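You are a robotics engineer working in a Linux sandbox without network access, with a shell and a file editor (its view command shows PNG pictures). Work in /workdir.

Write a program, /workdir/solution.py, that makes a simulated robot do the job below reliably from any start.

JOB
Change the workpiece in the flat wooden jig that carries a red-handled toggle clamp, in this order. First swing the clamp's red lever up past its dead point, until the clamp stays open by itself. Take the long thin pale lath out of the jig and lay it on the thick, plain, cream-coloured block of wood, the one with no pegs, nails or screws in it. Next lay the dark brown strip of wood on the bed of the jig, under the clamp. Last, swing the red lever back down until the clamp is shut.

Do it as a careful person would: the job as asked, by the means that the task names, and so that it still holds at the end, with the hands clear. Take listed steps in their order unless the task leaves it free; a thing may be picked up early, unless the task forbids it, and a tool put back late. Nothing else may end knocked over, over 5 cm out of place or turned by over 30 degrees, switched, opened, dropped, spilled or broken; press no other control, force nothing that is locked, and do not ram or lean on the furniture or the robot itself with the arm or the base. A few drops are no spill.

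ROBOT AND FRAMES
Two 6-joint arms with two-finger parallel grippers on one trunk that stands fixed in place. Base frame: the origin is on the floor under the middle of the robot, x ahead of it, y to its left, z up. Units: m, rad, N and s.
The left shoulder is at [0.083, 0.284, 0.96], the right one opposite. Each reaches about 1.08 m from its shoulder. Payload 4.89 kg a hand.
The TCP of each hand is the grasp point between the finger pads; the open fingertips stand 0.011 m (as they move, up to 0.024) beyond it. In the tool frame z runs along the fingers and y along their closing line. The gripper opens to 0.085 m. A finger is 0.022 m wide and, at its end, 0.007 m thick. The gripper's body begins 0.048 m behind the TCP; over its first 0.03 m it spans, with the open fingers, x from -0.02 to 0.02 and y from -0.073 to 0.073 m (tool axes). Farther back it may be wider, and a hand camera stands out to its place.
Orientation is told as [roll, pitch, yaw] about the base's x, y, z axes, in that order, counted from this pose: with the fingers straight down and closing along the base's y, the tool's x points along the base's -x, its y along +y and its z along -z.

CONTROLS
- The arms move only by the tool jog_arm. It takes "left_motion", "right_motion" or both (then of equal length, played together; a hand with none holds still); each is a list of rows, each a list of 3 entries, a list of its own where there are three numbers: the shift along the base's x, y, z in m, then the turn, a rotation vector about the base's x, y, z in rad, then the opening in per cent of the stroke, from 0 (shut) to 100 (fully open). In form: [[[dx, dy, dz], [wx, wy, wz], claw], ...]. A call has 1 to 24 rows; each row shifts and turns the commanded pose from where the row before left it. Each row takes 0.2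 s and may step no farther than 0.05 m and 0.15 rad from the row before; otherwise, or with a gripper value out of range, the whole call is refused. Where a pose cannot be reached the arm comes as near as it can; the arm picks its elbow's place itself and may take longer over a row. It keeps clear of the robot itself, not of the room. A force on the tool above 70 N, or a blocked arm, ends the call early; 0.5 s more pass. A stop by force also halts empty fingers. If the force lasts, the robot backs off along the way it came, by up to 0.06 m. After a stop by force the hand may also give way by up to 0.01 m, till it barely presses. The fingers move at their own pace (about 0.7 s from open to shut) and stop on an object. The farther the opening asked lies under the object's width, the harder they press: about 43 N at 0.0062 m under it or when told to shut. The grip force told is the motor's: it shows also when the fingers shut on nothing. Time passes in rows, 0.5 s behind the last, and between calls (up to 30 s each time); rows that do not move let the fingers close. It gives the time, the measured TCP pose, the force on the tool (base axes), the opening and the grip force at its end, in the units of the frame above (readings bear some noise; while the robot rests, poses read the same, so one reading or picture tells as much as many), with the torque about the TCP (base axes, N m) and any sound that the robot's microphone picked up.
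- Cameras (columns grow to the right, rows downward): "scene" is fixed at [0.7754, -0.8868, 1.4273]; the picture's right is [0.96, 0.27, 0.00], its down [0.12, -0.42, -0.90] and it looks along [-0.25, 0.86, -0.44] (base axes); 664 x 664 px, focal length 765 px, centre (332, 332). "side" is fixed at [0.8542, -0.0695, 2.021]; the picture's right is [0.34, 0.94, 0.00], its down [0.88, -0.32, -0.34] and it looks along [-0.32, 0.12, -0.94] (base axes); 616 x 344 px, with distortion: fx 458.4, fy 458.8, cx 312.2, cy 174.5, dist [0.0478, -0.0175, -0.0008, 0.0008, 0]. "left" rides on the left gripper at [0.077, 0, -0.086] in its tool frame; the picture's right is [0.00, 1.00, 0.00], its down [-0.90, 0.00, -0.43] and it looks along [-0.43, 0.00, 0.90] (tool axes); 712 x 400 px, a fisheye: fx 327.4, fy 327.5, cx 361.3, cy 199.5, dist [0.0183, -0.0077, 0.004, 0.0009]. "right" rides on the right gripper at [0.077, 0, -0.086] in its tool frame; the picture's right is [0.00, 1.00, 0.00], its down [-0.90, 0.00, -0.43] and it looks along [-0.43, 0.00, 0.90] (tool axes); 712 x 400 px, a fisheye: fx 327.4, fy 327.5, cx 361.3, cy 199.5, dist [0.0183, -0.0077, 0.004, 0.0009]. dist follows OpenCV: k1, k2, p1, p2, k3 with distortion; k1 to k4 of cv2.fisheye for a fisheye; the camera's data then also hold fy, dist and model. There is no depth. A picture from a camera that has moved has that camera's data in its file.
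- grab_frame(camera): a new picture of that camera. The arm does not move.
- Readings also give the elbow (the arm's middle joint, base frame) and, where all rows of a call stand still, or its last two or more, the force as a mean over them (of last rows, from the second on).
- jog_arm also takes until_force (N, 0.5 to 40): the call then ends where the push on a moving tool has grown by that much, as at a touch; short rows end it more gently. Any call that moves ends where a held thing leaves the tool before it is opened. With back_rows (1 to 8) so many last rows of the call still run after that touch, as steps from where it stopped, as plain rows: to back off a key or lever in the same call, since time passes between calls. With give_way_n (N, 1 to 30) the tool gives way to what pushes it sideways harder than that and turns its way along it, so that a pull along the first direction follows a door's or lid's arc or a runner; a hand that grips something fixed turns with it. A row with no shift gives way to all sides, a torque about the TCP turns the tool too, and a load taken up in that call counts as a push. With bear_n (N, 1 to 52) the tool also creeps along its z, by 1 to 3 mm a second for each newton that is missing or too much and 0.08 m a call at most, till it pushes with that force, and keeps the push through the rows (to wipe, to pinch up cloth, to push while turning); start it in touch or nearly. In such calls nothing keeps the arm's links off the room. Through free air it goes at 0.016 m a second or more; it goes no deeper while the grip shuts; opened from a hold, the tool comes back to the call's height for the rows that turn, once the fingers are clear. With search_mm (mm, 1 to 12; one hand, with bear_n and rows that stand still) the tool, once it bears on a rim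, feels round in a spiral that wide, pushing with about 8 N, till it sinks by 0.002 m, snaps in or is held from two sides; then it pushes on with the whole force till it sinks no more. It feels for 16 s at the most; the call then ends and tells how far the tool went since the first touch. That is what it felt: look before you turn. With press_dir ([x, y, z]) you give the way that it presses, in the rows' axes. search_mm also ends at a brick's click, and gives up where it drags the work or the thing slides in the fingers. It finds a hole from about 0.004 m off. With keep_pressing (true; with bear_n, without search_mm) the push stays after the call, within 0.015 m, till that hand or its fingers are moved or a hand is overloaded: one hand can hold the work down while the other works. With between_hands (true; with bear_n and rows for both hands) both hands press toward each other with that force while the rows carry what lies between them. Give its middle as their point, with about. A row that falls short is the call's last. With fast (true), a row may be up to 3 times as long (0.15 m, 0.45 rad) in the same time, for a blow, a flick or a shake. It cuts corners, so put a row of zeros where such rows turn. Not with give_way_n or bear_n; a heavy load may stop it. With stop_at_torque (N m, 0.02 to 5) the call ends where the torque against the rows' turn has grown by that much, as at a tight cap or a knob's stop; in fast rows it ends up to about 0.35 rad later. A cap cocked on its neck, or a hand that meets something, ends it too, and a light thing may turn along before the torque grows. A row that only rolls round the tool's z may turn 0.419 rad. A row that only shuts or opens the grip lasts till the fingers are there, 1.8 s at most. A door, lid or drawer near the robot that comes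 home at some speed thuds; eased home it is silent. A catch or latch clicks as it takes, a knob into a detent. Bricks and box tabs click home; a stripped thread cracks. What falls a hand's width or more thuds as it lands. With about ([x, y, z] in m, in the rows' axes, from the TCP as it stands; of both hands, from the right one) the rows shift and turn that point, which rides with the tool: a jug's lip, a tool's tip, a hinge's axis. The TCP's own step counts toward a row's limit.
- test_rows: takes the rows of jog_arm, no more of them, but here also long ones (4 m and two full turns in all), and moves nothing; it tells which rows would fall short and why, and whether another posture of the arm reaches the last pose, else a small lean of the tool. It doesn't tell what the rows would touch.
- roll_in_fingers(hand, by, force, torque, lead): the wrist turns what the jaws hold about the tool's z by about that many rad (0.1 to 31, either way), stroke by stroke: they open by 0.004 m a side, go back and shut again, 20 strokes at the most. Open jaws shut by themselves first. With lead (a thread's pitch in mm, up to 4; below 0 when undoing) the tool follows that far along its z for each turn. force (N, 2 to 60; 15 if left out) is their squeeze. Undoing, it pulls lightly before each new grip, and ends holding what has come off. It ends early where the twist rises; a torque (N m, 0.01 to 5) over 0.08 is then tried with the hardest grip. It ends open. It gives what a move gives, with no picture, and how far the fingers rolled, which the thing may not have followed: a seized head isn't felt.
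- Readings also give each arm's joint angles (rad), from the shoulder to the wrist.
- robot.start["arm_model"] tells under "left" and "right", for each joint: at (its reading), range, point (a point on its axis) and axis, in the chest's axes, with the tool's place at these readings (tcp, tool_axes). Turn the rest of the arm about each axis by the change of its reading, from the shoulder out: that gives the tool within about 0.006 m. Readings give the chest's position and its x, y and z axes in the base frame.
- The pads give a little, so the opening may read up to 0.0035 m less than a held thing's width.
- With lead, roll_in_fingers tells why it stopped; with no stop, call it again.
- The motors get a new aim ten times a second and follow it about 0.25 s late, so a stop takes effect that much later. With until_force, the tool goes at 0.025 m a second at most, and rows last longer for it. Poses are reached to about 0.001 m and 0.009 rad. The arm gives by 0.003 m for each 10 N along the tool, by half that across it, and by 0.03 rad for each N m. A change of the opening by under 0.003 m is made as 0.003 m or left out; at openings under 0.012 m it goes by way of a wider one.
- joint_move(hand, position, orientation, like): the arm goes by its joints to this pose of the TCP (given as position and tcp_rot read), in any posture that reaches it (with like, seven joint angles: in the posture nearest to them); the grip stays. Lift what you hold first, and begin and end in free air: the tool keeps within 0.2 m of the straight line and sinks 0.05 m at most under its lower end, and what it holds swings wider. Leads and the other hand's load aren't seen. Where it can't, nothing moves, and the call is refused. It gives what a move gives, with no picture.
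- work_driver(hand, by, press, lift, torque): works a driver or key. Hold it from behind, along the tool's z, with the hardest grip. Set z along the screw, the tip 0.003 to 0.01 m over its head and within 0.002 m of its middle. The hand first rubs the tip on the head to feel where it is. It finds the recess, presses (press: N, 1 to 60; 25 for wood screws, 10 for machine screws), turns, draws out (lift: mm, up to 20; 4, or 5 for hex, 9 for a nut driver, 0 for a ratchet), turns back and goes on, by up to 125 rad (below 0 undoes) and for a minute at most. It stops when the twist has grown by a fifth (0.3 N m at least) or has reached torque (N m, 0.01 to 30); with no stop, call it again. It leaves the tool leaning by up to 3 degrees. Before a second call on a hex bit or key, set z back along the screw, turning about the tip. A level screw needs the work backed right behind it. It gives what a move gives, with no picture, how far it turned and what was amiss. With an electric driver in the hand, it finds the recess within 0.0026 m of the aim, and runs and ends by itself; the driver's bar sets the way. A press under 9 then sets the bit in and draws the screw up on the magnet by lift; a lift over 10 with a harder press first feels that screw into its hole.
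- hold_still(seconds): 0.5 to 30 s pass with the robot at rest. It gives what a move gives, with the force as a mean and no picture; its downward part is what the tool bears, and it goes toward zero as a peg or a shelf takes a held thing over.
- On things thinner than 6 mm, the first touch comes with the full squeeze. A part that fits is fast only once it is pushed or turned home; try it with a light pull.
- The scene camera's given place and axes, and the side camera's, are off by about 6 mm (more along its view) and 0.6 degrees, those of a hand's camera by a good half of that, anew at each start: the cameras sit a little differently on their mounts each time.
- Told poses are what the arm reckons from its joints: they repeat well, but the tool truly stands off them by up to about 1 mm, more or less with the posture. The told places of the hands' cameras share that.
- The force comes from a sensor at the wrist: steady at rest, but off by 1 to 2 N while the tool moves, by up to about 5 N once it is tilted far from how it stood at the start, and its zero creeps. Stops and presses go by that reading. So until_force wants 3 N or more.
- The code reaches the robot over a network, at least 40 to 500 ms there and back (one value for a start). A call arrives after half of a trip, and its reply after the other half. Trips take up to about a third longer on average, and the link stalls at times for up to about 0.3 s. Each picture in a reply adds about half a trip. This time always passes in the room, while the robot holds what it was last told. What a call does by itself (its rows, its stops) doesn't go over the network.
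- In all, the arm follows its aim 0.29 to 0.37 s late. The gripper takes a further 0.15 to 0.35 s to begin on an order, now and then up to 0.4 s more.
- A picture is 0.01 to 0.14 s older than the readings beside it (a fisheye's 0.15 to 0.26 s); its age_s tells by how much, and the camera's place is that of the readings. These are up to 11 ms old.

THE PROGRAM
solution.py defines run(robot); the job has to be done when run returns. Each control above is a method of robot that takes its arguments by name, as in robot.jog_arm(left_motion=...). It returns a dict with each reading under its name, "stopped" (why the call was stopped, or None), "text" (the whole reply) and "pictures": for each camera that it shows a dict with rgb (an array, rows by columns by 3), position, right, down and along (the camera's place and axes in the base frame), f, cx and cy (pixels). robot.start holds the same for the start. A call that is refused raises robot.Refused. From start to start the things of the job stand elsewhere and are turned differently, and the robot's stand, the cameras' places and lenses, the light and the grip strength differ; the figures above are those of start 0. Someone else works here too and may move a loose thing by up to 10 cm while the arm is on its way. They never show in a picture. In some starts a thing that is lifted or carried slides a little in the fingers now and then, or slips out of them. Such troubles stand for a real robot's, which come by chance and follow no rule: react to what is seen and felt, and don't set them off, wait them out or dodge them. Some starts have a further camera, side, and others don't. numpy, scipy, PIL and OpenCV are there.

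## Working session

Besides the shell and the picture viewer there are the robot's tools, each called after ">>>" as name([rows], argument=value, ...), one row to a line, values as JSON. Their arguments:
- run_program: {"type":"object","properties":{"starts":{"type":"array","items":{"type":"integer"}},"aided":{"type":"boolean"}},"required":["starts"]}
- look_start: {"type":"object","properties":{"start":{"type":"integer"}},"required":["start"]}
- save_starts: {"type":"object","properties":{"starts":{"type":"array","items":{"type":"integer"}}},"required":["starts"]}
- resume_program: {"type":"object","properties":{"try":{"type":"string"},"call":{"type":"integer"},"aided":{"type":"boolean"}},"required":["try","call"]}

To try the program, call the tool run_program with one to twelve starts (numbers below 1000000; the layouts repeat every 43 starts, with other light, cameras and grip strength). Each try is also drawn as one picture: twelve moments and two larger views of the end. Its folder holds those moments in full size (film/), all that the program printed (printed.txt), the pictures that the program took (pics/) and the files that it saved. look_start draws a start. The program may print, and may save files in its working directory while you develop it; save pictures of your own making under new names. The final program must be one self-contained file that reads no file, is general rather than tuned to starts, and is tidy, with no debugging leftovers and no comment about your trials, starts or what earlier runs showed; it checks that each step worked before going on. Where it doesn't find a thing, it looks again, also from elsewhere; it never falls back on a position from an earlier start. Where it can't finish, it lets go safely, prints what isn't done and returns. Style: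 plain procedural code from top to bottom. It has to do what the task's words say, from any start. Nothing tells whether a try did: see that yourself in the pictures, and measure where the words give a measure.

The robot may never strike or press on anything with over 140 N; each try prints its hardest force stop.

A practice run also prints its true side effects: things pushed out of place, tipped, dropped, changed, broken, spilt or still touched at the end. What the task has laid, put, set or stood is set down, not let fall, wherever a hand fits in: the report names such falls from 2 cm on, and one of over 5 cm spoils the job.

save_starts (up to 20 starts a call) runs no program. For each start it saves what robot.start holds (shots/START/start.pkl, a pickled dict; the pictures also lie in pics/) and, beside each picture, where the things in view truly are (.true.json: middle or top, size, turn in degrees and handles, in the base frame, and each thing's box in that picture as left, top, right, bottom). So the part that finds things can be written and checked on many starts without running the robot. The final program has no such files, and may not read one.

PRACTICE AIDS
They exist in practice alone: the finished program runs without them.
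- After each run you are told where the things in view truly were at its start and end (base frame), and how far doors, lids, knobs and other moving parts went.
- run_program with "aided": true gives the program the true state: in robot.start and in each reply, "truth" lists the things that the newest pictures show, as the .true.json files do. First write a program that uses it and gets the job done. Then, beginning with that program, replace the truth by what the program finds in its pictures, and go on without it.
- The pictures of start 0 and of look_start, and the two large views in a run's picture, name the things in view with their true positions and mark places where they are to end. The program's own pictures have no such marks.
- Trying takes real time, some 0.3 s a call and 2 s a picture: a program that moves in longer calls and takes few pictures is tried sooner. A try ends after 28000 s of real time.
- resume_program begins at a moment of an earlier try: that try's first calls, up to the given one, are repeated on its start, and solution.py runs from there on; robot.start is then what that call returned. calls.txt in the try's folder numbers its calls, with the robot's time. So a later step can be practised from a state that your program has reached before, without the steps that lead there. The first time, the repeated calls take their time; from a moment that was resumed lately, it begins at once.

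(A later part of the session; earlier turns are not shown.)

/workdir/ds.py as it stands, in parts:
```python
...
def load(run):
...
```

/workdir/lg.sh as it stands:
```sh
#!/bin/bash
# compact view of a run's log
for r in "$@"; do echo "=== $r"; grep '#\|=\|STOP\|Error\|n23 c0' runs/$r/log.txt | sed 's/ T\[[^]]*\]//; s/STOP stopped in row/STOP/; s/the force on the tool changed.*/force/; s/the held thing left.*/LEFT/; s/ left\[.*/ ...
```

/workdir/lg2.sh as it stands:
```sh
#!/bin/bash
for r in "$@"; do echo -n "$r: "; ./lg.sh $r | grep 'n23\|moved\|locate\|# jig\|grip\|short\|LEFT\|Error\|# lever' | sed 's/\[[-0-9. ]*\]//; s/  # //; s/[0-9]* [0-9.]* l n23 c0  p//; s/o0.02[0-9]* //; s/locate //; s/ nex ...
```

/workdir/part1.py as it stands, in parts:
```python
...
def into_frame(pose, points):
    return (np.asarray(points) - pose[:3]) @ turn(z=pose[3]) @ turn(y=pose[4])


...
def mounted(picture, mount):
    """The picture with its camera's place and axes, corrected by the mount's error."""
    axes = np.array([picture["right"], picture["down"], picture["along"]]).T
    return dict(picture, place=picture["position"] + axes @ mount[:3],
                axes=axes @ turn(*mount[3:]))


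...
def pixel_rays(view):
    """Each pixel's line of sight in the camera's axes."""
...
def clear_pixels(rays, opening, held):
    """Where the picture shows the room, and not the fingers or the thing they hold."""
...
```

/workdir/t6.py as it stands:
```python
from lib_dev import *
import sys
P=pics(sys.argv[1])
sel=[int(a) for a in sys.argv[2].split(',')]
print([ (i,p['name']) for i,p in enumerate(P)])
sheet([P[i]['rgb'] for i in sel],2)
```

>>> run_program(starts=[108,88,133,145,187,99,159,71,177,135,30,49], aided=true)

```text
start 108: the program ran to its end; ended at 372 s after 144 calls; force stops 0; side effects: none; picture: runs/016_start108/film.png
truly, at the start (base frame, m): toggle clamp lever middle [0.714, 0.1, 0.97], turned to -0.0 degrees (shut 0.0, open 80.0); pine lath middle [0.74, 0.04, 0.908], turned -90.0 degrees; maple rail middle [0.573, -0.32, 0.897], turned -89.0 degrees; walnut offcut middle [0.749, 0.281, 0.891], turned 8.0 degrees; dowelling jig bed top [0.743, 0.02, 0.898], turned -90.0 degrees; right joint dowel middle [0.686, 0.42, 0.943], slid to 0.0 (shut 0.0, open 0.019); toggle clamp pad middle [0.748, 0.1, 0.931], slid to -0.0 (shut 0.0, open 0.005); toggle clamp arm middle [0.787, 0.1, 0.956], turned to -0.0 degrees (shut 0.0, open 49.0); pegged oak joint middle [0.688, 0.47, 0.907], turned -93.0 degrees; left joint dowel middle [0.691, 0.52, 0.943], slid to 0.0 (shut 0.0, open 0.019)
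truly, at the end (base frame, m): toggle clamp lever middle [0.714, 0.1, 0.97], turned to -0.0 degrees (shut 0.0, open 80.0); pine lath middle [0.573, -0.32, 0.925], turned -88.0 degrees; maple rail middle [0.573, -0.32, 0.897], turned -89.0 degrees; walnut offcut middle [0.744, 0.029, 0.909], turned 90.0 degrees; dowelling jig bed top [0.743, 0.02, 0.898], turned -90.0 degrees; right joint dowel middle [0.686, 0.42, 0.943], slid to 0.0 (shut 0.0, open 0.019); left joint dowel middle [0.691, 0.52, 0.943], slid to 0.0 (shut 0.0, open 0.019); pegged oak joint middle [0.688, 0.47, 0.907], turned -93.0 degrees
truly, parts that move: toggle clamp lever turns from 0 (shut) to 80 (open) degrees: -0 at the start, -0 to 80 on the way, -0 at the end; right joint dowel slides from 0 (shut) to 19 (open) mm: 0 at the start, 0 to 0 on the way, 0 at the end; toggle clamp pad slides from 0 (shut) to 5 (open) mm: -0 at the start, -0 to -0 on the way, -0 at the end; toggle clamp arm turns from 0 (shut) to 49 (open) degrees: -0 at the start, -0 to 49.5 on the way, -0 at the end; left joint dowel slides from 0 (shut) to 19 (open) mm: 0 at the start, 0 to 0 on the way, 0 at the end; joinery bench middle drawer slides from 0 (shut) to 315 (open) mm: 0 at the start, 0 to 0 on the way, 0 at the end; right cleat screw slides from 0 (shut) to 20 (open) mm: -0 at the start, -0 to -0 on the way, -0 at the end; branding iron switch turns from 0 (shut) to 50 (open) degrees: -0 at the start, -0 to -0 on the way, -0 at the end
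Done: the lath lies on the block and the strip is clamped.

start 88: the program ran to its end; ended at 312 s after 122 calls; force stops 0; side effects: none; picture: runs/016_start88/film.png
truly, at the start (base frame, m): toggle clamp lever middle [0.714, 0.1, 0.97], turned to -0.0 degrees (shut 0.0, open 80.0); pine lath middle [0.74, 0.04, 0.908], turned -90.0 degrees; maple rail middle [0.571, -0.242, 0.897], turned 91.0 degrees; walnut offcut middle [0.666, 0.262, 0.891], turned 5.0 degrees; dowelling jig bed top [0.743, 0.02, 0.898], turned -90.0 degrees
truly, at the end (base frame, m): toggle clamp lever middle [0.714, 0.1, 0.97], turned to -0.0 degrees (shut 0.0, open 80.0); pine lath middle [0.572, -0.242, 0.925], turned -89.0 degrees; maple rail middle [0.571, -0.242, 0.897], turned 91.0 degrees; walnut offcut middle [0.744, 0.029, 0.909], turned 90.0 degrees; dowelling jig bed top [0.743, 0.02, 0.898], turned -90.0 degrees; right joint dowel middle [0.686, 0.42, 0.943], slid to 0.0 (shut 0.0, open 0.019); left joint dowel middle [0.691, 0.52, 0.943], slid to 0.0 (shut 0.0, open 0.019); pegged oak joint middle [0.688, 0.47, 0.907], turned -93.0 degrees
truly, parts that move: toggle clamp lever turns from 0 (shut) to 80 (open) degrees: -0 at the start, -0 to 80 on the way, -0 at the end; right joint dowel slides from 0 (shut) to 19 (open) mm: 0 at the start, 0 to 0 on the way, 0 at the end; left joint dowel slides from 0 (shut) to 19 (open) mm: 0 at the start, 0 to 0 on the way, 0 at the end; toggle clamp pad slides from 0 (shut) to 5 (open) mm: -0 at the start, -0 to -0 on the way, -0 at the end; toggle clamp arm turns from 0 (shut) to 49 (open) degrees: -0 at the start, -0 to 49.5 on the way, -0 at the end; joinery bench middle drawer slides from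 0 (shut) to 315 (open) mm: 0 at the start, 0 to 0 on the way, 0 at the end; right cleat screw slides from 0 (shut) to 20 (open) mm: -0 at the start, -0 to -0 on the way, -0 at the end; branding iron switch turns from 0 (shut) to 50 (open) degrees: -0 at the start, -0 to -0 on the way, -0 at the end
Done: the lath lies on the block and the strip is clamped.

start 133: the program ran to its end; ended at 261 s after 113 calls; force stops 0; side effects: none; picture: runs/016_start133/film.png
truly, at the start (base frame, m): toggle clamp lever middle [0.714, 0.2, 0.97], turned to -0.0 degrees (shut 0.0, open 80.0); pine lath middle [0.74, 0.14, 0.908], turned -90.0 degrees; maple rail middle [0.57, -0.245, 0.897], turned -97.0 degrees; walnut offcut middle [0.782, 0.358, 0.891], turned 179.0 degrees; dowelling jig bed top [0.743, 0.12, 0.898], turned -90.0 degrees; right joint dowel middle [0.686, 0.52, 0.943], slid to 0.0 (shut 0.0, open 0.019); toggle clamp pad middle [0.748, 0.2, 0.931], slid to -0.0 (shut 0.0, open 0.005)
truly, at the end (base frame, m): toggle clamp lever middle [0.714, 0.2, 0.97], turned to -0.0 degrees (shut 0.0, open 80.0); pine lath middle [0.567, -0.245, 0.925], turned -96.0 degrees; maple rail middle [0.57, -0.245, 0.897], turned -97.0 degrees; walnut offcut middle [0.742, 0.132, 0.909], turned -90.0 degrees; dowelling jig bed top [0.743, 0.12, 0.898], turned -90.0 degrees; right joint dowel middle [0.686, 0.52, 0.943], slid to 0.0 (shut 0.0, open 0.019); left joint dowel middle [0.691, 0.62, 0.943], slid to 0.0 (shut 0.0, open 0.019)
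truly, parts that move: toggle clamp lever turns from 0 (shut) to 80 (open) degrees: -0 at the start, -0 to 80 on the way, -0 at the end; right joint dowel slides from 0 (shut) to 19 (open) mm: 0 at the start, 0 to 0 on the way, 0 at the end; toggle clamp pad slides from 0 (shut) to 5 (open) mm: -0 at the start, -0 to -0 on the way, -0 at the end; toggle clamp arm turns from 0 (shut) to 49 (open) degrees: -0 at the start, -0 to 49.5 on the way, -0 at the end; left joint dowel slides from 0 (shut) to 19 (open) mm: 0 at the start, 0 to 0 on the way, 0 at the end; joinery bench middle drawer slides from 0 (shut) to 315 (open) mm: 0 at the start, 0 to 0 on the way, 0 at the end; branding iron switch turns from 0 (shut) to 50 (open) degrees: -0 at the start, -0 to -0 on the way, -0 at the end; middle cleat screw slides from 0 (shut) to 20 (open) mm: 20 at the start, 20 to 20 on the way, 20 at the end
Done: the lath lies on the block and the strip is clamped.

start 145: the program ran to its end; ended at 228 s after 105 calls; force stops 0; side effects: none; picture: runs/016_start145/film.png
truly, at the start (base frame, m): toggle clamp lever middle [0.664, 0.15, 0.97], turned to -0.0 degrees (shut 0.0, open 80.0); pine lath middle [0.69, 0.09, 0.908], turned -90.0 degrees; maple rail middle [0.523, -0.27, 0.897], turned -89.0 degrees; walnut offcut middle [0.54, 0.174, 0.891], turned 117.0 degrees; dowelling jig bed top [0.693, 0.07, 0.898], turned -90.0 degrees; toggle clamp pad middle [0.698, 0.15, 0.931], slid to -0.0 (shut 0.0, open 0.005); toggle clamp arm middle [0.737, 0.15, 0.956], turned to -0.0 degrees (shut 0.0, open 49.0)
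truly, at the end (base frame, m): toggle clamp lever middle [0.664, 0.15, 0.971], turned to 0.8 degrees (shut 0.0, open 80.0); pine lath middle [0.522, -0.271, 0.925], turned -89.0 degrees; maple rail middle [0.523, -0.27, 0.897], turned -89.0 degrees; walnut offcut middle [0.693, 0.078, 0.909], turned 90.0 degrees; dowelling jig bed top [0.693, 0.07, 0.898], turned -90.0 degrees; right joint dowel middle [0.635, 0.47, 0.943], slid to 0.0 (shut 0.0, open 0.019); left joint dowel middle [0.641, 0.57, 0.943], slid to 0.0 (shut 0.0, open 0.019); pegged oak joint middle [0.638, 0.52, 0.907], turned -93.0 degrees
truly, parts that move: toggle clamp lever turns from 0 (shut) to 80 (open) degrees: -0 at the start, -0 to 80 on the way, 0.8 at the end; toggle clamp pad slides from 0 (shut) to 5 (open) mm: -0 at the start, -0 to -0 on the way, -0 at the end; toggle clamp arm turns from 0 (shut) to 49 (open) degrees: -0 at the start, -0.1 to 49.5 on the way, -0.1 at the end; right joint dowel slides from 0 (shut) to 19 (open) mm: 0 at the start, 0 to 0 on the way, 0 at the end; left joint dowel slides from 0 (shut) to 19 (open) mm: 0 at the start, 0 to 0 on the way, 0 at the end; joinery bench middle drawer slides from 0 (shut) to 315 (open) mm: 0 at the start, 0 to 0 on the way, 0 at the end; right cleat screw slides from 0 (shut) to 20 (open) mm: -0 at the start, -0 to -0 on the way, -0 at the end; branding iron switch turns from 0 (shut) to 50 (open) degrees: -0 at the start, -0 to -0 on the way, -0 at the end
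Done: the lath lies on the block and the strip is clamped.

start 187: the program ran to its end; ended at 436 s after 177 calls; force stops 0; side effects: none; picture: runs/016_start187/film.png
truly, at the start (base frame, m): toggle clamp lever middle [0.714, 0.15, 0.97], turned to -0.0 degrees (shut 0.0, open 80.0); pine lath middle [0.74, 0.09, 0.908], turned -90.0 degrees; maple rail middle [0.573, -0.27, 0.897], turned -89.0 degrees; walnut offcut middle [0.549, 0.477, 0.891], turned 93.0 degrees; dowelling jig bed top [0.743, 0.07, 0.898], turned -90.0 degrees
truly, at the end (base frame, m): toggle clamp lever middle [0.714, 0.15, 0.97], turned to -0.0 degrees (shut 0.0, open 80.0); pine lath middle [0.574, -0.268, 0.925], turned -89.0 degrees; maple rail middle [0.573, -0.27, 0.897], turned -89.0 degrees; walnut offcut middle [0.746, 0.079, 0.909], turned 90.0 degrees; dowelling jig bed top [0.743, 0.07, 0.898], turned -90.0 degrees; right joint dowel middle [0.685, 0.47, 0.943], slid to 0.0 (shut 0.0, open 0.019); left joint dowel middle [0.691, 0.57, 0.943], slid to 0.0 (shut 0.0, open 0.019); pegged oak joint middle [0.688, 0.52, 0.907], turned -93.0 degrees
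truly, parts that move: toggle clamp lever turns from 0 (shut) to 80 (open) degrees: -0 at the start, -0 to 80 on the way, -0 at the end; right joint dowel slides from 0 (shut) to 19 (open) mm: 0 at the start, 0 to 0 on the way, 0 at the end; toggle clamp pad slides from 0 (shut) to 5 (open) mm: -0 at the start, -0 to -0 on the way, -0 at the end; toggle clamp arm turns from 0 (shut) to 49 (open) degrees: -0 at the start, -0 to 49.5 on the way, -0 at the end; left joint dowel slides from 0 (shut) to 19 (open) mm: 0 at the start, 0 to 0 on the way, 0 at the end; joinery bench middle drawer slides from 0 (shut) to 315 (open) mm: 0 at the start, 0 to 0 on the way, 0 at the end; branding iron switch turns from 0 (shut) to 50 (open) degrees: -0 at the start, -0 to -0 on the way, -0 at the end; middle cleat screw slides from 0 (shut) to 20 (open) mm: 20 at the start, 20 to 20 on the way, 20 at the end
Done: the lath lies on the block and the strip is clamped.

start 99: the program ran to its end; ended at 252 s after 105 calls; force stops 0; side effects: none; picture: runs/016_start99/film.png
truly, at the start (base frame, m): toggle clamp lever middle [0.664, 0.2, 0.97], turned to -0.0 degrees (shut 0.0, open 80.0); pine lath middle [0.69, 0.14, 0.908], turned -90.0 degrees; maple rail middle [0.539, -0.029, 0.897], turned -97.0 degrees; walnut offcut middle [0.558, 0.298, 0.891], turned -112.0 degrees; dowelling jig bed top [0.693, 0.12, 0.898], turned -90.0 degrees
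truly, at the end (base frame, m): toggle clamp lever middle [0.664, 0.2, 0.97], turned to -0.0 degrees (shut 0.0, open 80.0); pine lath middle [0.54, -0.028, 0.925], turned -96.0 degrees; maple rail middle [0.539, -0.029, 0.897], turned -97.0 degrees; walnut offcut middle [0.695, 0.127, 0.909], turned -90.0 degrees; dowelling jig bed top [0.693, 0.12, 0.898], turned -90.0 degrees; right joint dowel middle [0.636, 0.52, 0.943], slid to 0.0 (shut 0.0, open 0.019); left joint dowel middle [0.641, 0.62, 0.943], slid to 0.0 (shut 0.0, open 0.019); pegged oak joint middle [0.638, 0.57, 0.907], turned -93.0 degrees; branding iron middle [0.726, -0.525, 0.925], turned 0.0 degrees
truly, parts that move: toggle clamp lever turns from 0 (shut) to 80 (open) degrees: -0 at the start, -0 to 80 on the way, -0 at the end; toggle clamp pad slides from 0 (shut) to 5 (open) mm: -0 at the start, -0 to -0 on the way, -0 at the end; toggle clamp arm turns from 0 (shut) to 49 (open) degrees: -0 at the start, -0 to 49.5 on the way, -0 at the end; right joint dowel slides from 0 (shut) to 19 (open) mm: 0 at the start, 0 to 0 on the way, 0 at the end; left joint dowel slides from 0 (shut) to 19 (open) mm: 0 at the start, 0 to 0 on the way, 0 at the end; joinery bench middle drawer slides from 0 (shut) to 315 (open) mm: 0 at the start, 0 to 0 on the way, 0 at the end; branding iron switch turns from 0 (shut) to 50 (open) degrees: -0 at the start, -0 to -0 on the way, -0 at the end; joinery bench right drawer slides from 0 (shut) to 315 (open) mm: 0 at the start, 0 to 0 on the way, 0 at the end
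Done: the lath lies on the block and the strip is clamped.

start 159: the program ran to its end; ended at 256 s after 106 calls; force stops 0; side effects: none; picture: runs/016_start159/film.png
truly, at the start (base frame, m): toggle clamp lever middle [0.714, 0.2, 0.97], turned to -0.0 degrees (shut 0.0, open 80.0); pine lath middle [0.74, 0.14, 0.908], turned -90.0 degrees; maple rail middle [0.573, -0.22, 0.897], turned -89.0 degrees; walnut offcut middle [0.625, 0.223, 0.891], turned 83.0 degrees; dowelling jig bed top [0.743, 0.12, 0.898], turned -90.0 degrees; right joint dowel middle [0.686, 0.52, 0.943], slid to 0.0 (shut 0.0, open 0.019); toggle clamp pad middle [0.748, 0.2, 0.931], slid to -0.0 (shut 0.0, open 0.005)
truly, at the end (base frame, m): toggle clamp lever middle [0.714, 0.2, 0.97], turned to -0.0 degrees (shut 0.0, open 80.0); pine lath middle [0.573, -0.219, 0.925], turned -89.0 degrees; maple rail middle [0.573, -0.22, 0.897], turned -89.0 degrees; walnut offcut middle [0.744, 0.129, 0.909], turned 89.0 degrees; dowelling jig bed top [0.743, 0.12, 0.898], turned -90.0 degrees; right joint dowel middle [0.686, 0.52, 0.943], slid to 0.0 (shut 0.0, open 0.019); left joint dowel middle [0.691, 0.62, 0.943], slid to 0.0 (shut 0.0, open 0.019)
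truly, parts that move: toggle clamp lever turns from 0 (shut) to 80 (open) degrees: -0 at the start, -0 to 80 on the way, -0 at the end; right joint dowel slides from 0 (shut) to 19 (open) mm: 0 at the start, 0 to 0 on the way, 0 at the end; toggle clamp pad slides from 0 (shut) to 5 (open) mm: -0 at the start, -0 to -0 on the way, -0 at the end; toggle clamp arm turns from 0 (shut) to 49 (open) degrees: -0 at the start, -0 to 49.5 on the way, -0 at the end; left joint dowel slides from 0 (shut) to 19 (open) mm: 0 at the start, 0 to 0 on the way, 0 at the end; joinery bench middle drawer slides from 0 (shut) to 315 (open) mm: 0 at the start, 0 to 0 on the way, 0 at the end; branding iron switch turns from 0 (shut) to 50 (open) degrees: -0 at the start, -0 to -0 on the way, -0 at the end; middle cleat screw slides from 0 (shut) to 20 (open) mm: 20 at the start, 20 to 20 on the way, 20 at the end
Done: the lath lies on the block and the strip is clamped.

start 71: the program ran to its end; ended at 239 s after 107 calls; force stops 0; side effects: none; picture: runs/016_start71/film.png
truly, at the start (base frame, m): toggle clamp lever middle [0.714, 0.2, 0.97], turned to -0.0 degrees (shut 0.0, open 80.0); pine lath middle [0.74, 0.14, 0.908], turned -90.0 degrees; maple rail middle [0.573, -0.22, 0.897], turned -89.0 degrees; walnut offcut middle [0.694, 0.372, 0.891], turned 175.0 degrees; dowelling jig bed top [0.743, 0.12, 0.898], turned -90.0 degrees; right joint dowel middle [0.686, 0.52, 0.943], slid to 0.0 (shut 0.0, open 0.019)
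truly, at the end (base frame, m): toggle clamp lever middle [0.714, 0.2, 0.971], turned to 0.5 degrees (shut 0.0, open 80.0); pine lath middle [0.573, -0.222, 0.925], turned -88.0 degrees; maple rail middle [0.573, -0.22, 0.897], turned -89.0 degrees; walnut offcut middle [0.744, 0.129, 0.909], turned -90.0 degrees; dowelling jig bed top [0.743, 0.12, 0.898], turned -90.0 degrees; right joint dowel middle [0.686, 0.52, 0.943], slid to 0.0 (shut 0.0, open 0.019)
truly, parts that move: toggle clamp lever turns from 0 (shut) to 80 (open) degrees: -0 at the start, -0 to 80 on the way, 0.5 at the end; right joint dowel slides from 0 (shut) to 19 (open) mm: 0 at the start, 0 to 0 on the way, 0 at the end; toggle clamp pad slides from 0 (shut) to 5 (open) mm: -0 at the start, -0 to -0 on the way, -0 at the end; toggle clamp arm turns from 0 (shut) to 49 (open) degrees: -0 at the start, -0.1 to 49.5 on the way, -0.1 at the end; left joint dowel slides from 0 (shut) to 19 (open) mm: 0 at the start, 0 to 0 on the way, 0 at the end; joinery bench middle drawer slides from 0 (shut) to 315 (open) mm: 0 at the start, 0 to 0 on the way, 0 at the end; branding iron switch turns from 0 (shut) to 50 (open) degrees: -0 at the start, -0 to -0 on the way, -0 at the end; middle cleat screw slides from 0 (shut) to 20 (open) mm: 20 at the start, 20 to 20 on the way, 20 at the end
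Done: the lath lies on the block and the strip is clamped.

start 177: the program ran to its end; ended at 261 s after 107 calls; force stops 0; side effects: none; picture: runs/016_start177/film.png
truly, at the start (base frame, m): toggle clamp lever middle [0.714, 0.05, 0.97], turned to -0.0 degrees (shut 0.0, open 80.0); pine lath middle [0.74, -0.01, 0.908], turned -90.0 degrees; maple rail middle [0.573, -0.37, 0.897], turned -89.0 degrees; walnut offcut middle [0.582, 0.33, 0.891], turned 80.0 degrees; dowelling jig bed top [0.743, -0.03, 0.898], turned -90.0 degrees
truly, at the end (base frame, m): toggle clamp lever middle [0.714, 0.05, 0.971], turned to 0.4 degrees (shut 0.0, open 80.0); pine lath middle [0.572, -0.37, 0.925], turned -89.0 degrees; maple rail middle [0.573, -0.37, 0.897], turned -89.0 degrees; walnut offcut middle [0.742, -0.022, 0.909], turned 90.0 degrees; dowelling jig bed top [0.743, -0.03, 0.898], turned -90.0 degrees; left joint dowel middle [0.691, 0.47, 0.943], slid to 0.0 (shut 0.0, open 0.019); right joint dowel middle [0.685, 0.37, 0.943], slid to 0.0 (shut 0.0, open 0.019); pegged oak joint middle [0.688, 0.42, 0.907], turned -93.0 degrees
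truly, parts that move: toggle clamp lever turns from 0 (shut) to 80 (open) degrees: -0 at the start, -0 to 80 on the way, 0.4 at the end; right joint dowel slides from 0 (shut) to 19 (open) mm: 0 at the start, 0 to 0 on the way, 0 at the end; left joint dowel slides from 0 (shut) to 19 (open) mm: 0 at the start, 0 to 0 on the way, 0 at the end; toggle clamp pad slides from 0 (shut) to 5 (open) mm: -0 at the start, -0 to -0 on the way, -0 at the end; toggle clamp arm turns from 0 (shut) to 49 (open) degrees: -0 at the start, -0.1 to 49.5 on the way, -0.1 at the end; joinery bench middle drawer slides from 0 (shut) to 315 (open) mm: 0 at the start, 0 to 0 on the way, 0 at the end; right cleat screw slides from 0 (shut) to 20 (open) mm: -0 at the start, -0 to -0 on the way, -0 at the end; middle cleat screw slides from 0 (shut) to 20 (open) mm: 20 at the start, 20 to 20 on the way, 20 at the end
Done: the lath lies on the block and the strip is clamped.

start 135: the program ran to its end; ended at 242 s after 105 calls; force stops 0; side effects: none; picture: runs/016_start135/film.png
truly, at the start (base frame, m): toggle clamp lever middle [0.714, 0.15, 0.97], turned to -0.0 degrees (shut 0.0, open 80.0); pine lath middle [0.74, 0.09, 0.908], turned -90.0 degrees; maple rail middle [0.598, -0.196, 0.897], turned 93.0 degrees; walnut offcut middle [0.6, 0.3, 0.891], turned -90.0 degrees; dowelling jig bed top [0.743, 0.07, 0.898], turned -90.0 degrees
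truly, at the end (base frame, m): toggle clamp lever middle [0.714, 0.15, 0.97], turned to -0.0 degrees (shut 0.0, open 80.0); pine lath middle [0.596, -0.196, 0.925], turned -87.0 degrees; maple rail middle [0.598, -0.196, 0.897], turned 93.0 degrees; walnut offcut middle [0.744, 0.078, 0.909], turned -90.0 degrees; dowelling jig bed top [0.743, 0.07, 0.898], turned -90.0 degrees; right joint dowel middle [0.686, 0.47, 0.943], slid to 0.0 (shut 0.0, open 0.019); left joint dowel middle [0.691, 0.57, 0.943], slid to 0.0 (shut 0.0, open 0.019); pegged oak joint middle [0.688, 0.52, 0.907], turned -93.0 degrees
truly, parts that move: toggle clamp lever turns from 0 (shut) to 80 (open) degrees: -0 at the start, -0 to 80 on the way, -0 at the end; right joint dowel slides from 0 (shut) to 19 (open) mm: 0 at the start, 0 to 0 on the way, 0 at the end; toggle clamp pad slides from 0 (shut) to 5 (open) mm: -0 at the start, -0 to -0 on the way, -0 at the end; toggle clamp arm turns from 0 (shut) to 49 (open) degrees: -0 at the start, -0 to 49.5 on the way, -0 at the end; left joint dowel slides from 0 (shut) to 19 (open) mm: 0 at the start, 0 to 0 on the way, 0 at the end; joinery bench middle drawer slides from 0 (shut) to 315 (open) mm: 0 at the start, 0 to 0 on the way, 0 at the end; right cleat screw slides from 0 (shut) to 20 (open) mm: -0 at the start, -0 to -0 on the way, -0 at the end; branding iron switch turns from 0 (shut) to 50 (open) degrees: -0 at the start, -0 to -0 on the way, -0 at the end
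Done: the lath lies on the block and the strip is clamped.

start 30: the program ran to its end; ended at 279 s after 106 calls; force stops 0; side effects: none; picture: runs/016_start30/film.png
truly, at the start (base frame, m): toggle clamp lever middle [0.714, 0.2, 0.97], turned to -0.0 degrees (shut 0.0, open 80.0); pine lath middle [0.74, 0.14, 0.908], turned -90.0 degrees; maple rail middle [0.573, -0.22, 0.897], turned -89.0 degrees; walnut offcut middle [0.625, 0.223, 0.891], turned 83.0 degrees; dowelling jig bed top [0.743, 0.12, 0.898], turned -90.0 degrees; right joint dowel middle [0.686, 0.52, 0.943], slid to 0.0 (shut 0.0, open 0.019)
truly, at the end (base frame, m): toggle clamp lever middle [0.714, 0.2, 0.97], turned to -0.0 degrees (shut 0.0, open 80.0); pine lath middle [0.572, -0.22, 0.925], turned -88.0 degrees; maple rail middle [0.573, -0.22, 0.897], turned -89.0 degrees; walnut offcut middle [0.745, 0.128, 0.909], turned 90.0 degrees; dowelling jig bed top [0.743, 0.12, 0.898], turned -90.0 degrees; right joint dowel middle [0.686, 0.52, 0.943], slid to 0.0 (shut 0.0, open 0.019); left joint dowel middle [0.691, 0.62, 0.943], slid to 0.0 (shut 0.0, open 0.019)
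truly, parts that move: toggle clamp lever turns from 0 (shut) to 80 (open) degrees: -0 at the start, -0 to 80 on the way, -0 at the end; right joint dowel slides from 0 (shut) to 19 (open) mm: 0 at the start, 0 to 0 on the way, 0 at the end; toggle clamp pad slides from 0 (shut) to 5 (open) mm: -0 at the start, -0 to -0 on the way, -0 at the end; toggle clamp arm turns from 0 (shut) to 49 (open) degrees: -0 at the start, -0 to 49.5 on the way, -0 at the end; left joint dowel slides from 0 (shut) to 19 (open) mm: 0 at the start, 0 to 0 on the way, 0 at the end; joinery bench middle drawer slides from 0 (shut) to 315 (open) mm: 0 at the start, 0 to 0 on the way, 0 at the end; branding iron switch turns from 0 (shut) to 50 (open) degrees: -0 at the start, -0 to -0 on the way, -0 at the end; sixth orange spring clamp arm turns from 0 (shut) to 30 (open) degrees: -0 at the start, -0 to -0 on the way, -0 at the end
Done: the lath lies on the block and the strip is clamped.

start 49: the program ran to its end; ended at 238 s after 105 calls; force stops 0; side effects: none; picture: runs/016_start49/film.png
truly, at the start (base frame, m): toggle clamp lever middle [0.714, 0.15, 0.97], turned to -0.0 degrees (shut 0.0, open 80.0); pine lath middle [0.74, 0.09, 0.908], turned -90.0 degrees; maple rail middle [0.598, -0.196, 0.897], turned 93.0 degrees; walnut offcut middle [0.6, 0.3, 0.891], turned -90.0 degrees; dowelling jig bed top [0.743, 0.07, 0.898], turned -90.0 degrees; right joint dowel middle [0.685, 0.47, 0.943], slid to 0.0 (shut 0.0, open 0.019)
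truly, at the end (base frame, m): toggle clamp lever middle [0.714, 0.15, 0.97], turned to -0.0 degrees (shut 0.0, open 80.0); pine lath middle [0.597, -0.196, 0.925], turned -87.0 degrees; maple rail middle [0.598, -0.196, 0.897], turned 93.0 degrees; walnut offcut middle [0.743, 0.077, 0.909], turned -90.0 degrees; dowelling jig bed top [0.743, 0.07, 0.898], turned -90.0 degrees; right joint dowel middle [0.685, 0.47, 0.943], slid to 0.0 (shut 0.0, open 0.019); left joint dowel middle [0.691, 0.57, 0.943], slid to 0.0 (shut 0.0, open 0.019); pegged oak joint middle [0.688, 0.52, 0.907], turned -93.0 degrees
truly, parts that move: toggle clamp lever turns from 0 (shut) to 80 (open) degrees: -0 at the start, -0 to 80 on the way, -0 at the end; right joint dowel slides from 0 (shut) to 19 (open) mm: 0 at the start, 0 to 0 on the way, 0 at the end; toggle clamp pad slides from 0 (shut) to 5 (open) mm: -0 at the start, -0 to -0 on the way, -0 at the end; toggle clamp arm turns from 0 (shut) to 49 (open) degrees: -0 at the start, -0 to 49.5 on the way, -0 at the end; left joint dowel slides from 0 (shut) to 19 (open) mm: 0 at the start, 0 to 0 on the way, 0 at the end; joinery bench middle drawer slides from 0 (shut) to 315 (open) mm: 0 at the start, 0 to 0 on the way, 0 at the end; right cleat screw slides from 0 (shut) to 20 (open) mm: -0 at the start, -0 to -0 on the way, -0 at the end; branding iron switch turns from 0 (shut) to 50 (open) degrees: -0 at the start, -0 to -0 on the way, -0 at the end
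Done: the lath lies on the block and the strip is clamped.
```

```bash
cd /workdir && ./lg2.sh 016_start108 016_start88 016_start133 016_start145 016_start71 016_start177 016_start99 016_start159 016_start135 016_start30 016_start49; ./lg.sh 016_start187
```

```text
016_start108: jig 0.583 0.880 0.880;[0.7929, 0.0997, 1.101] F[-15.9, -2.8, -17.1] g42 ;lever 79.000;lath 0.426/0;block 0.095/0;block 0.507/0;grip right 0 -0.007;?lath 0.546;?block 0.455;lath 0.233/0.130;lath 0.457/0.325;strip 0.676/0.291;grip left 0 0;?strip 0.718;short 0.000;strip 0.391/0;[0.681, 0.0996, 0.9924] F[10.8, -7.7, 8.6] g42 ;lever -0.500;strip 0.338/0.030;lath 0.228/0.111;lath 0.450/0.328;
016_start88: jig 0.549 0.880 0.880;[0.7931, 0.0998, 1.1019] F[-21.2, -4.2, -14.5] g38 ;lever 80.000;lath 0.439/0.255;block 0.173/0;block 0.490/0;grip right 0 -0.008;?lath 0.457;?block 0.587;lath 0.115/0.044;lath 0.381/0.237;strip 0.514/0.366;grip left 0 0;?strip 0.746;short -0.001;strip 0.382/0;[0.6824, 0.0999, 0.9943] F[15.8, -10.7, 6.7] g38 ;lever 0.500;strip 0.332/0;lath 0.118/0.063;lath 0.373/0.234;
016_start133: jig 0.596 0.880 0.883;[0.7939, 0.1991, 1.1066] F[-6.4, 3.3, -27.5] g32 ;lever 80.500;lath 0.463/0.211;block 0.251/0;block 0.478/0;grip right 0 -0.010;?lath 0.565;?block 0.720;lath 0.311/0.178;strip 0.675/0.272;grip left 0 0;?strip 0.629;short 0.001;strip 0.378/0;[0.6777, 0.1993, 0.9927] F[13.3, 0.8, -1.9] g32 ;lever -0.500;strip 0.342/0;lath 0.299/0.177;
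016_start145: jig 0.598 0.879 0.880;[0.7432, 0.1504, 1.1055] F[-4.7, 3.6, -19.2] g23 ;lever 79.000;lath 0.359/0.228;block 0.485/0;grip right 0 -0.008;?lath 0.688;?block 0.748;lath 0.396/0.200;strip 0.650/0.432;grip left 0 0;?strip 0.606;short 0.000;strip 0.407/0;[0.6265, 0.1506, 0.9916] F[6.7, -3.1, 0.2] g22 ;lever -0.500;strip 0.348/0;lath 0.420/0.208;
016_start71: jig 0.589 0.880 0.881;[0.7945, 0.1997, 1.1028] F[-12.1, -5.3, -15.9] g41 ;lever 78.500;lath 0.430/0;block 0.436/0;grip right 0 -0.008;?lath 0.597;?block 0.829;lath 0.382/0.202;strip 0.693/0.380;grip left 0 0;?strip 0.753;short -0.001;strip 0.360/0;[0.68, 0.1999, 0.9917] F[8.5, -10.7, 1.0] g41 ;lever -0.500;strip 0.340/0;lath 0.374/0.194;
016_start177: jig 0.549 0.880 0.881;[0.7938, 0.0496, 1.1054] F[-3.6, -8.1, -8.8] g20 ;lever 79.500;lath 0.417/0.250;block 0.314/0;grip right 0 -0.008;?lath 0.659;?block 0.727;lath 0.412/0.200;strip 0.602/0.273;grip left 0 0;?strip 0.741;short 0.006;79 193.1 l n23 c0 u4 p[0.6823, -0.0206, 0.9295] F[-0.1, -1.5, 0.2] o0.0316 g19 STOP 10 : force;short 0.006;strip 0.416/0;[0.6758, 0.0497, 0.9909] F[8.6, -9.6, 0.8] g21 ;lever -1.000;strip 0.354/0;lath 0.417/0.205;
016_start99: jig 0.636 0.881 0.879;[0.7424, 0.1995, 1.1003] F[-18.0, -0.8, -28.9] g41 ;lever 79.500;lath 0.358/0.207;block 0.442/0;grip right 0 -0.008;?lath 0.638;?block 0.751;lath 0.441/0.258;strip 0.617/0.201;grip left 0 0;?strip 0.515;short 0.001;strip 0.374/0.357;[0.6328, 0.1997, 0.9938] F[15.2, -3.5, 6.4] g39 ;lever 0.000;strip 0.342/0.329;lath 0.459/0.244;
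016_start159: jig 0.589 0.880 0.880;[0.7939, 0.1995, 1.1025] F[-15.4, 4.4, -16.5] g25 ;lever 79.000;lath 0.366/0.204;block 0.405/0;grip right 0 -0.007;?lath 0.663;?block 0.815;lath 0.366/0.206;strip 0.622/0.252;grip left 0 0;?strip 0.551;short 0.009;short 0.009;strip 0.368/0;[0.68, 0.1993, 0.9921] F[4.1, 4.7, 2.6] g25 ;lever 0.000;strip 0.327/0;lath 0.384/0.205;
016_start135: jig 0.574 0.881 0.879;[0.7921, 0.1491, 1.1017] F[-15.6, 5.2, -22.6] g32 ;lever 80.000;lath 0.360/0.237;block 0.531/0;grip right 0 -0.007;?lath 0.617;?block 0.841;lath 0.431/0.235;strip 0.654/0.332;grip left 0 0;?strip 0.657;short 0.001;strip 0.387/0.368;[0.6827, 0.1493, 0.9947] F[20.3, 0.4, 7.9] g32 ;lever 0.000;strip 0.348/0.335;lath 0.434/0.253;
016_start30: jig 0.602 0.880 0.880;[0.7929, 0.2001, 1.1023] F[-14.3, -3.2, -18.5] g31 ;lever 79.000;lath 0.336/0.224;block 0.494/0;grip right 0 -0.008;?lath 0.669;?block 0.789;lath 0.385/0.189;strip 0.669/0.268;grip left 0 0;?strip 0.623;short 0.009;short 0.009;strip 0.390/0;[0.6795, 0.2, 0.9923] F[6.2, -6.3, 2.5] g30 ;lever 0.000;strip 0.340/0;lath 0.398/0.202;
016_start49: jig 0.566 0.881 0.880;[0.7928, 0.1491, 1.1027] F[-12.9, 3.6, -15.6] g29 ;lever 80.000;lath 0.377/0.215;block 0.447/0;grip right 0 -0.008;?lath 0.567;?block 0.857;lath 0.410/0.235;strip 0.580/0.315;grip left 0 0;?strip 0.590;short -0.000;strip 0.386/0.358;[0.6796, 0.1491, 0.9929] F[14.2, -1.0, 5.0] g29 ;lever -0.500;strip 0.344/0.334;lath 0.406/0.247;
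=== 016_start187
  = lever ([0.714, 0.15, 0.97], -0.0)
  = pine lath ([0.74, 0.09, 0.908], -90.0, 0)
  = maple rail ([0.573, -0.27, 0.897], -89.0, 0)
  = walnut offcut ([0.549, 0.477, 0.891], 93.0, 0)
  # rough jig [0.8286 0.1501 0.8806 -0.0040] 0.539
  # jig [0.8287 0.1501 0.8806 -0.0020] 0.582 0.881 0.880
  # found [0.5744 -0.2691 0.9156 1.5899] 0.147 [0.5505 0.4750 0.9026 1.6142] 0.516
32 81.5 l n23 c0  p[0.7933, 0.1496, 1.1004] F[-12.9, -0.7, -27.4] o0.0220 g44  
  = lever ([0.822, 0.15, 1.071], 80.0)
  # lever 80.000
  # locate lath [0.7413 0.0896 0.9186 1.5655] 0.366 next 0.177
  # locate block [0.5744 -0.2691 0.9156 1.5899] 0.000 next 0
  # locate block [0.5742 -0.2699 0.9156 1.5919] 0.449 next 0
  # grip right 0 -0.007
  # moved? lath 0.507
  = pine lath ([0.67, -0.13, 0.942], -90.0, 0)
  # moved? block 0.287
62 155.6 r n24 c0 u4 p[0.6859, 0.0713, 0.9238] F[0.1, 0.3, 1.2] o0.0400 g44 STOP 23 : force
  = pine lath ([0.686, 0.079, 0.908], -90.0, 0)
  # locate lath [0.6875 0.0785 0.9186 1.5740] 0.460 next 0
  # locate block [0.5742 -0.2699 0.9156 1.5919] 0.000 next 0
  # locate block [0.5737 -0.2701 0.9156 1.5940] 0.465 next 0
  # grip right 0 0.000
  # moved? lath 0.438
88 214.5 r n6 c0  p[0.684, 0.0783, 0.9566] F[0.0, 0.3, -0.4] o0.0127 g2 STOP 6 : LEFT
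89 217.4 r n24 c0 u4 p[0.6842, 0.0785, 0.9418] F[0.1, -0.5, 1.2] o0.0000 g34 STOP 11 : force
  = pine lath ([0.688, 0.078, 0.908], -91.0, 0)
  # locate lath [0.6885 0.0783 0.9186 1.5561] 0.444 next 0
  # locate block [0.5737 -0.2701 0.9156 1.5940] 0.000 next 0
  # locate block [0.5743 -0.2695 0.9156 1.5919] 0.467 next 0
  # grip right 0 0.000
  # moved? lath 0.444
118 286.8 r n24 c0 u4 p[0.5739, -0.2687, 0.9486] F[-1.2, 0.6, 2.4] o0.0400 g43 STOP 8 : force
  = pine lath ([0.574, -0.268, 0.925], -89.0, 0)
  # locate lath [0.5749 -0.2672 0.9356 1.5917] 0.099 next 0.018
  # locate lath [0.5749 -0.2678 0.9356 1.5867] 0.412 next 0.277
  # locate strip [0.5500 0.4771 0.9026 1.6217] 0.571 next 0.247
  # grip left 0 0
  # moved? strip 0.540
144 352.0 l n20 c0 u4 p[0.6859, 0.0781, 0.9239] F[0.4, -0.9, -0.7] o0.0316 g44 STOP 11 : force
  # short -0.000
146 357.3 l n15 c0 u4 p[0.7457, 0.0785, 0.9239] F[0.5, 0.0, -0.2] o0.0316 g44 STOP 5 : force
  = walnut offcut ([0.746, 0.079, 0.909], 90.0, 0)
  # locate strip [0.7466 0.0784 0.9206 1.5567] 0.398 next 0
158 385.4 l n23 c0  p[0.6845, 0.1497, 0.9968] F[24.3, -6.4, 11.8] o0.0220 g44  
  = lever ([0.714, 0.15, 0.97], -0.0)
  # lever -1.000
  # locate strip [0.7466 0.0784 0.9206 1.6067] 0.354 next 0.024
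  # locate lath [0.5746 -0.2673 0.9356 1.5884] 0.094 next 0.017
  # locate lath [0.5749 -0.2679 0.9356 1.5884] 0.408 next 0.282
```

```bash
cd /workdir && cat > t18.py <<'E'
from ds import *
import part1 as p, glob, os
from multiprocessing import Pool
def refs(run):
    try: P,info=load(run)
    except Exception as e: return []
    out=[]
    if 'jig' not in info: return []
    jig=info['jig']
    for pic in P:
        if 'hand' not in pic: continue
        v=p.mounted(pic,info['mount'][pic['hand']]); rays=p.pixel_rays(v)[::2,::2]
        clear=p.clear_pixels(rays,pic['opening'],pic['held'])
        log=np.log(cv2.GaussianBlur(pic['rgb'].astype(np.float32),(0,0),0.7)+8)[::2,::2]
        w=rays@v['axes'].T; t=(0.88-v['place'][2])/np.minimum(w[...,2],-1e-6)
        q=p.into_frame(jig,v['place']+w*t[...,None]); x,y=q[...,0],q[...,1]
        bench=clear&(x>-0.28)&(x<0.12)&(y>-0.6)&(y<0.24)&~((x>-0.19)&(x<0.07)&(y>-0.28)&(y<0.14))
        def med(m,pc):
            a=log[m if m.any() else clear]; return np.median(a[a.sum(1)>=np.percentile(a.sum(1),pc)],axis=0)
        r,g,b=np.moveaxis(log,-1,0)
        out.append((run,pic['name'],med(bench,45),med(clear&(r>g)&(g>b+0.08),55),med(clear&(r>b+0.03),60),med(clear,70),med(clear,78),med(clear&(r>b+0.03),66)))
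    return out
runs=[os.path.basename(d) for d in sorted(glob.glob('runs/00[78]_*')+glob.glob('runs/01*'))]
R=sum(Pool(8).map(refs,runs),[])
pickle.dump(R,open('refs.pkl','wb'))
T=lambda c:np.array([c.mean(),c[0]-c[1],c[1]-c[2]])
for k in range(3,8):
    d=np.array([T(r[k]-r[2]) for r in R]); print(k,len(d),'median',np.round(np.median(d,0),3),'1%',np.round(np.percentile(d,1,axis=0),3),'99%',np.round(np.percentile(d,99,axis=0),3),'min',np.round(d.min(0),2),'max',np.round(d.max(0),2))
E
nproc; python3 t18.py; python3 t6.py 016_start187 15,16,17,18 | tail -c 10
```

```text
2
3 1349 median [-0.031  0.01   0.005] 1% [-0.34  -0.01  -0.019] 99% [0.142 0.089 0.171] min [-0.93 -0.03 -0.04] max [0.27 0.33 0.25]
4 1349 median [-0.022  0.006  0.002] 1% [-0.128 -0.013 -0.032] 99% [0.158 0.052 0.105] min [-0.22 -0.04 -0.05] max [0.28 0.1  0.16]
5 1349 median [-0.001  0.    -0.003] 1% [-0.094 -0.019 -0.052] 99% [0.191 0.042 0.043] min [-0.15 -0.05 -0.14] max [0.32 0.07 0.14]
6 1349 median [ 0.018 -0.003 -0.007] 1% [-0.054 -0.03  -0.065] 99% [0.231 0.031 0.021] min [-0.12 -0.07 -0.16] max [0.36 0.06 0.15]
7 1349 median [-0.008  0.002 -0.001] 1% [-0.1   -0.015 -0.035] 99% [0.178 0.05  0.093] min [-0.2  -0.04 -0.06] max [0.3  0.07 0.14]
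4_left')]
```

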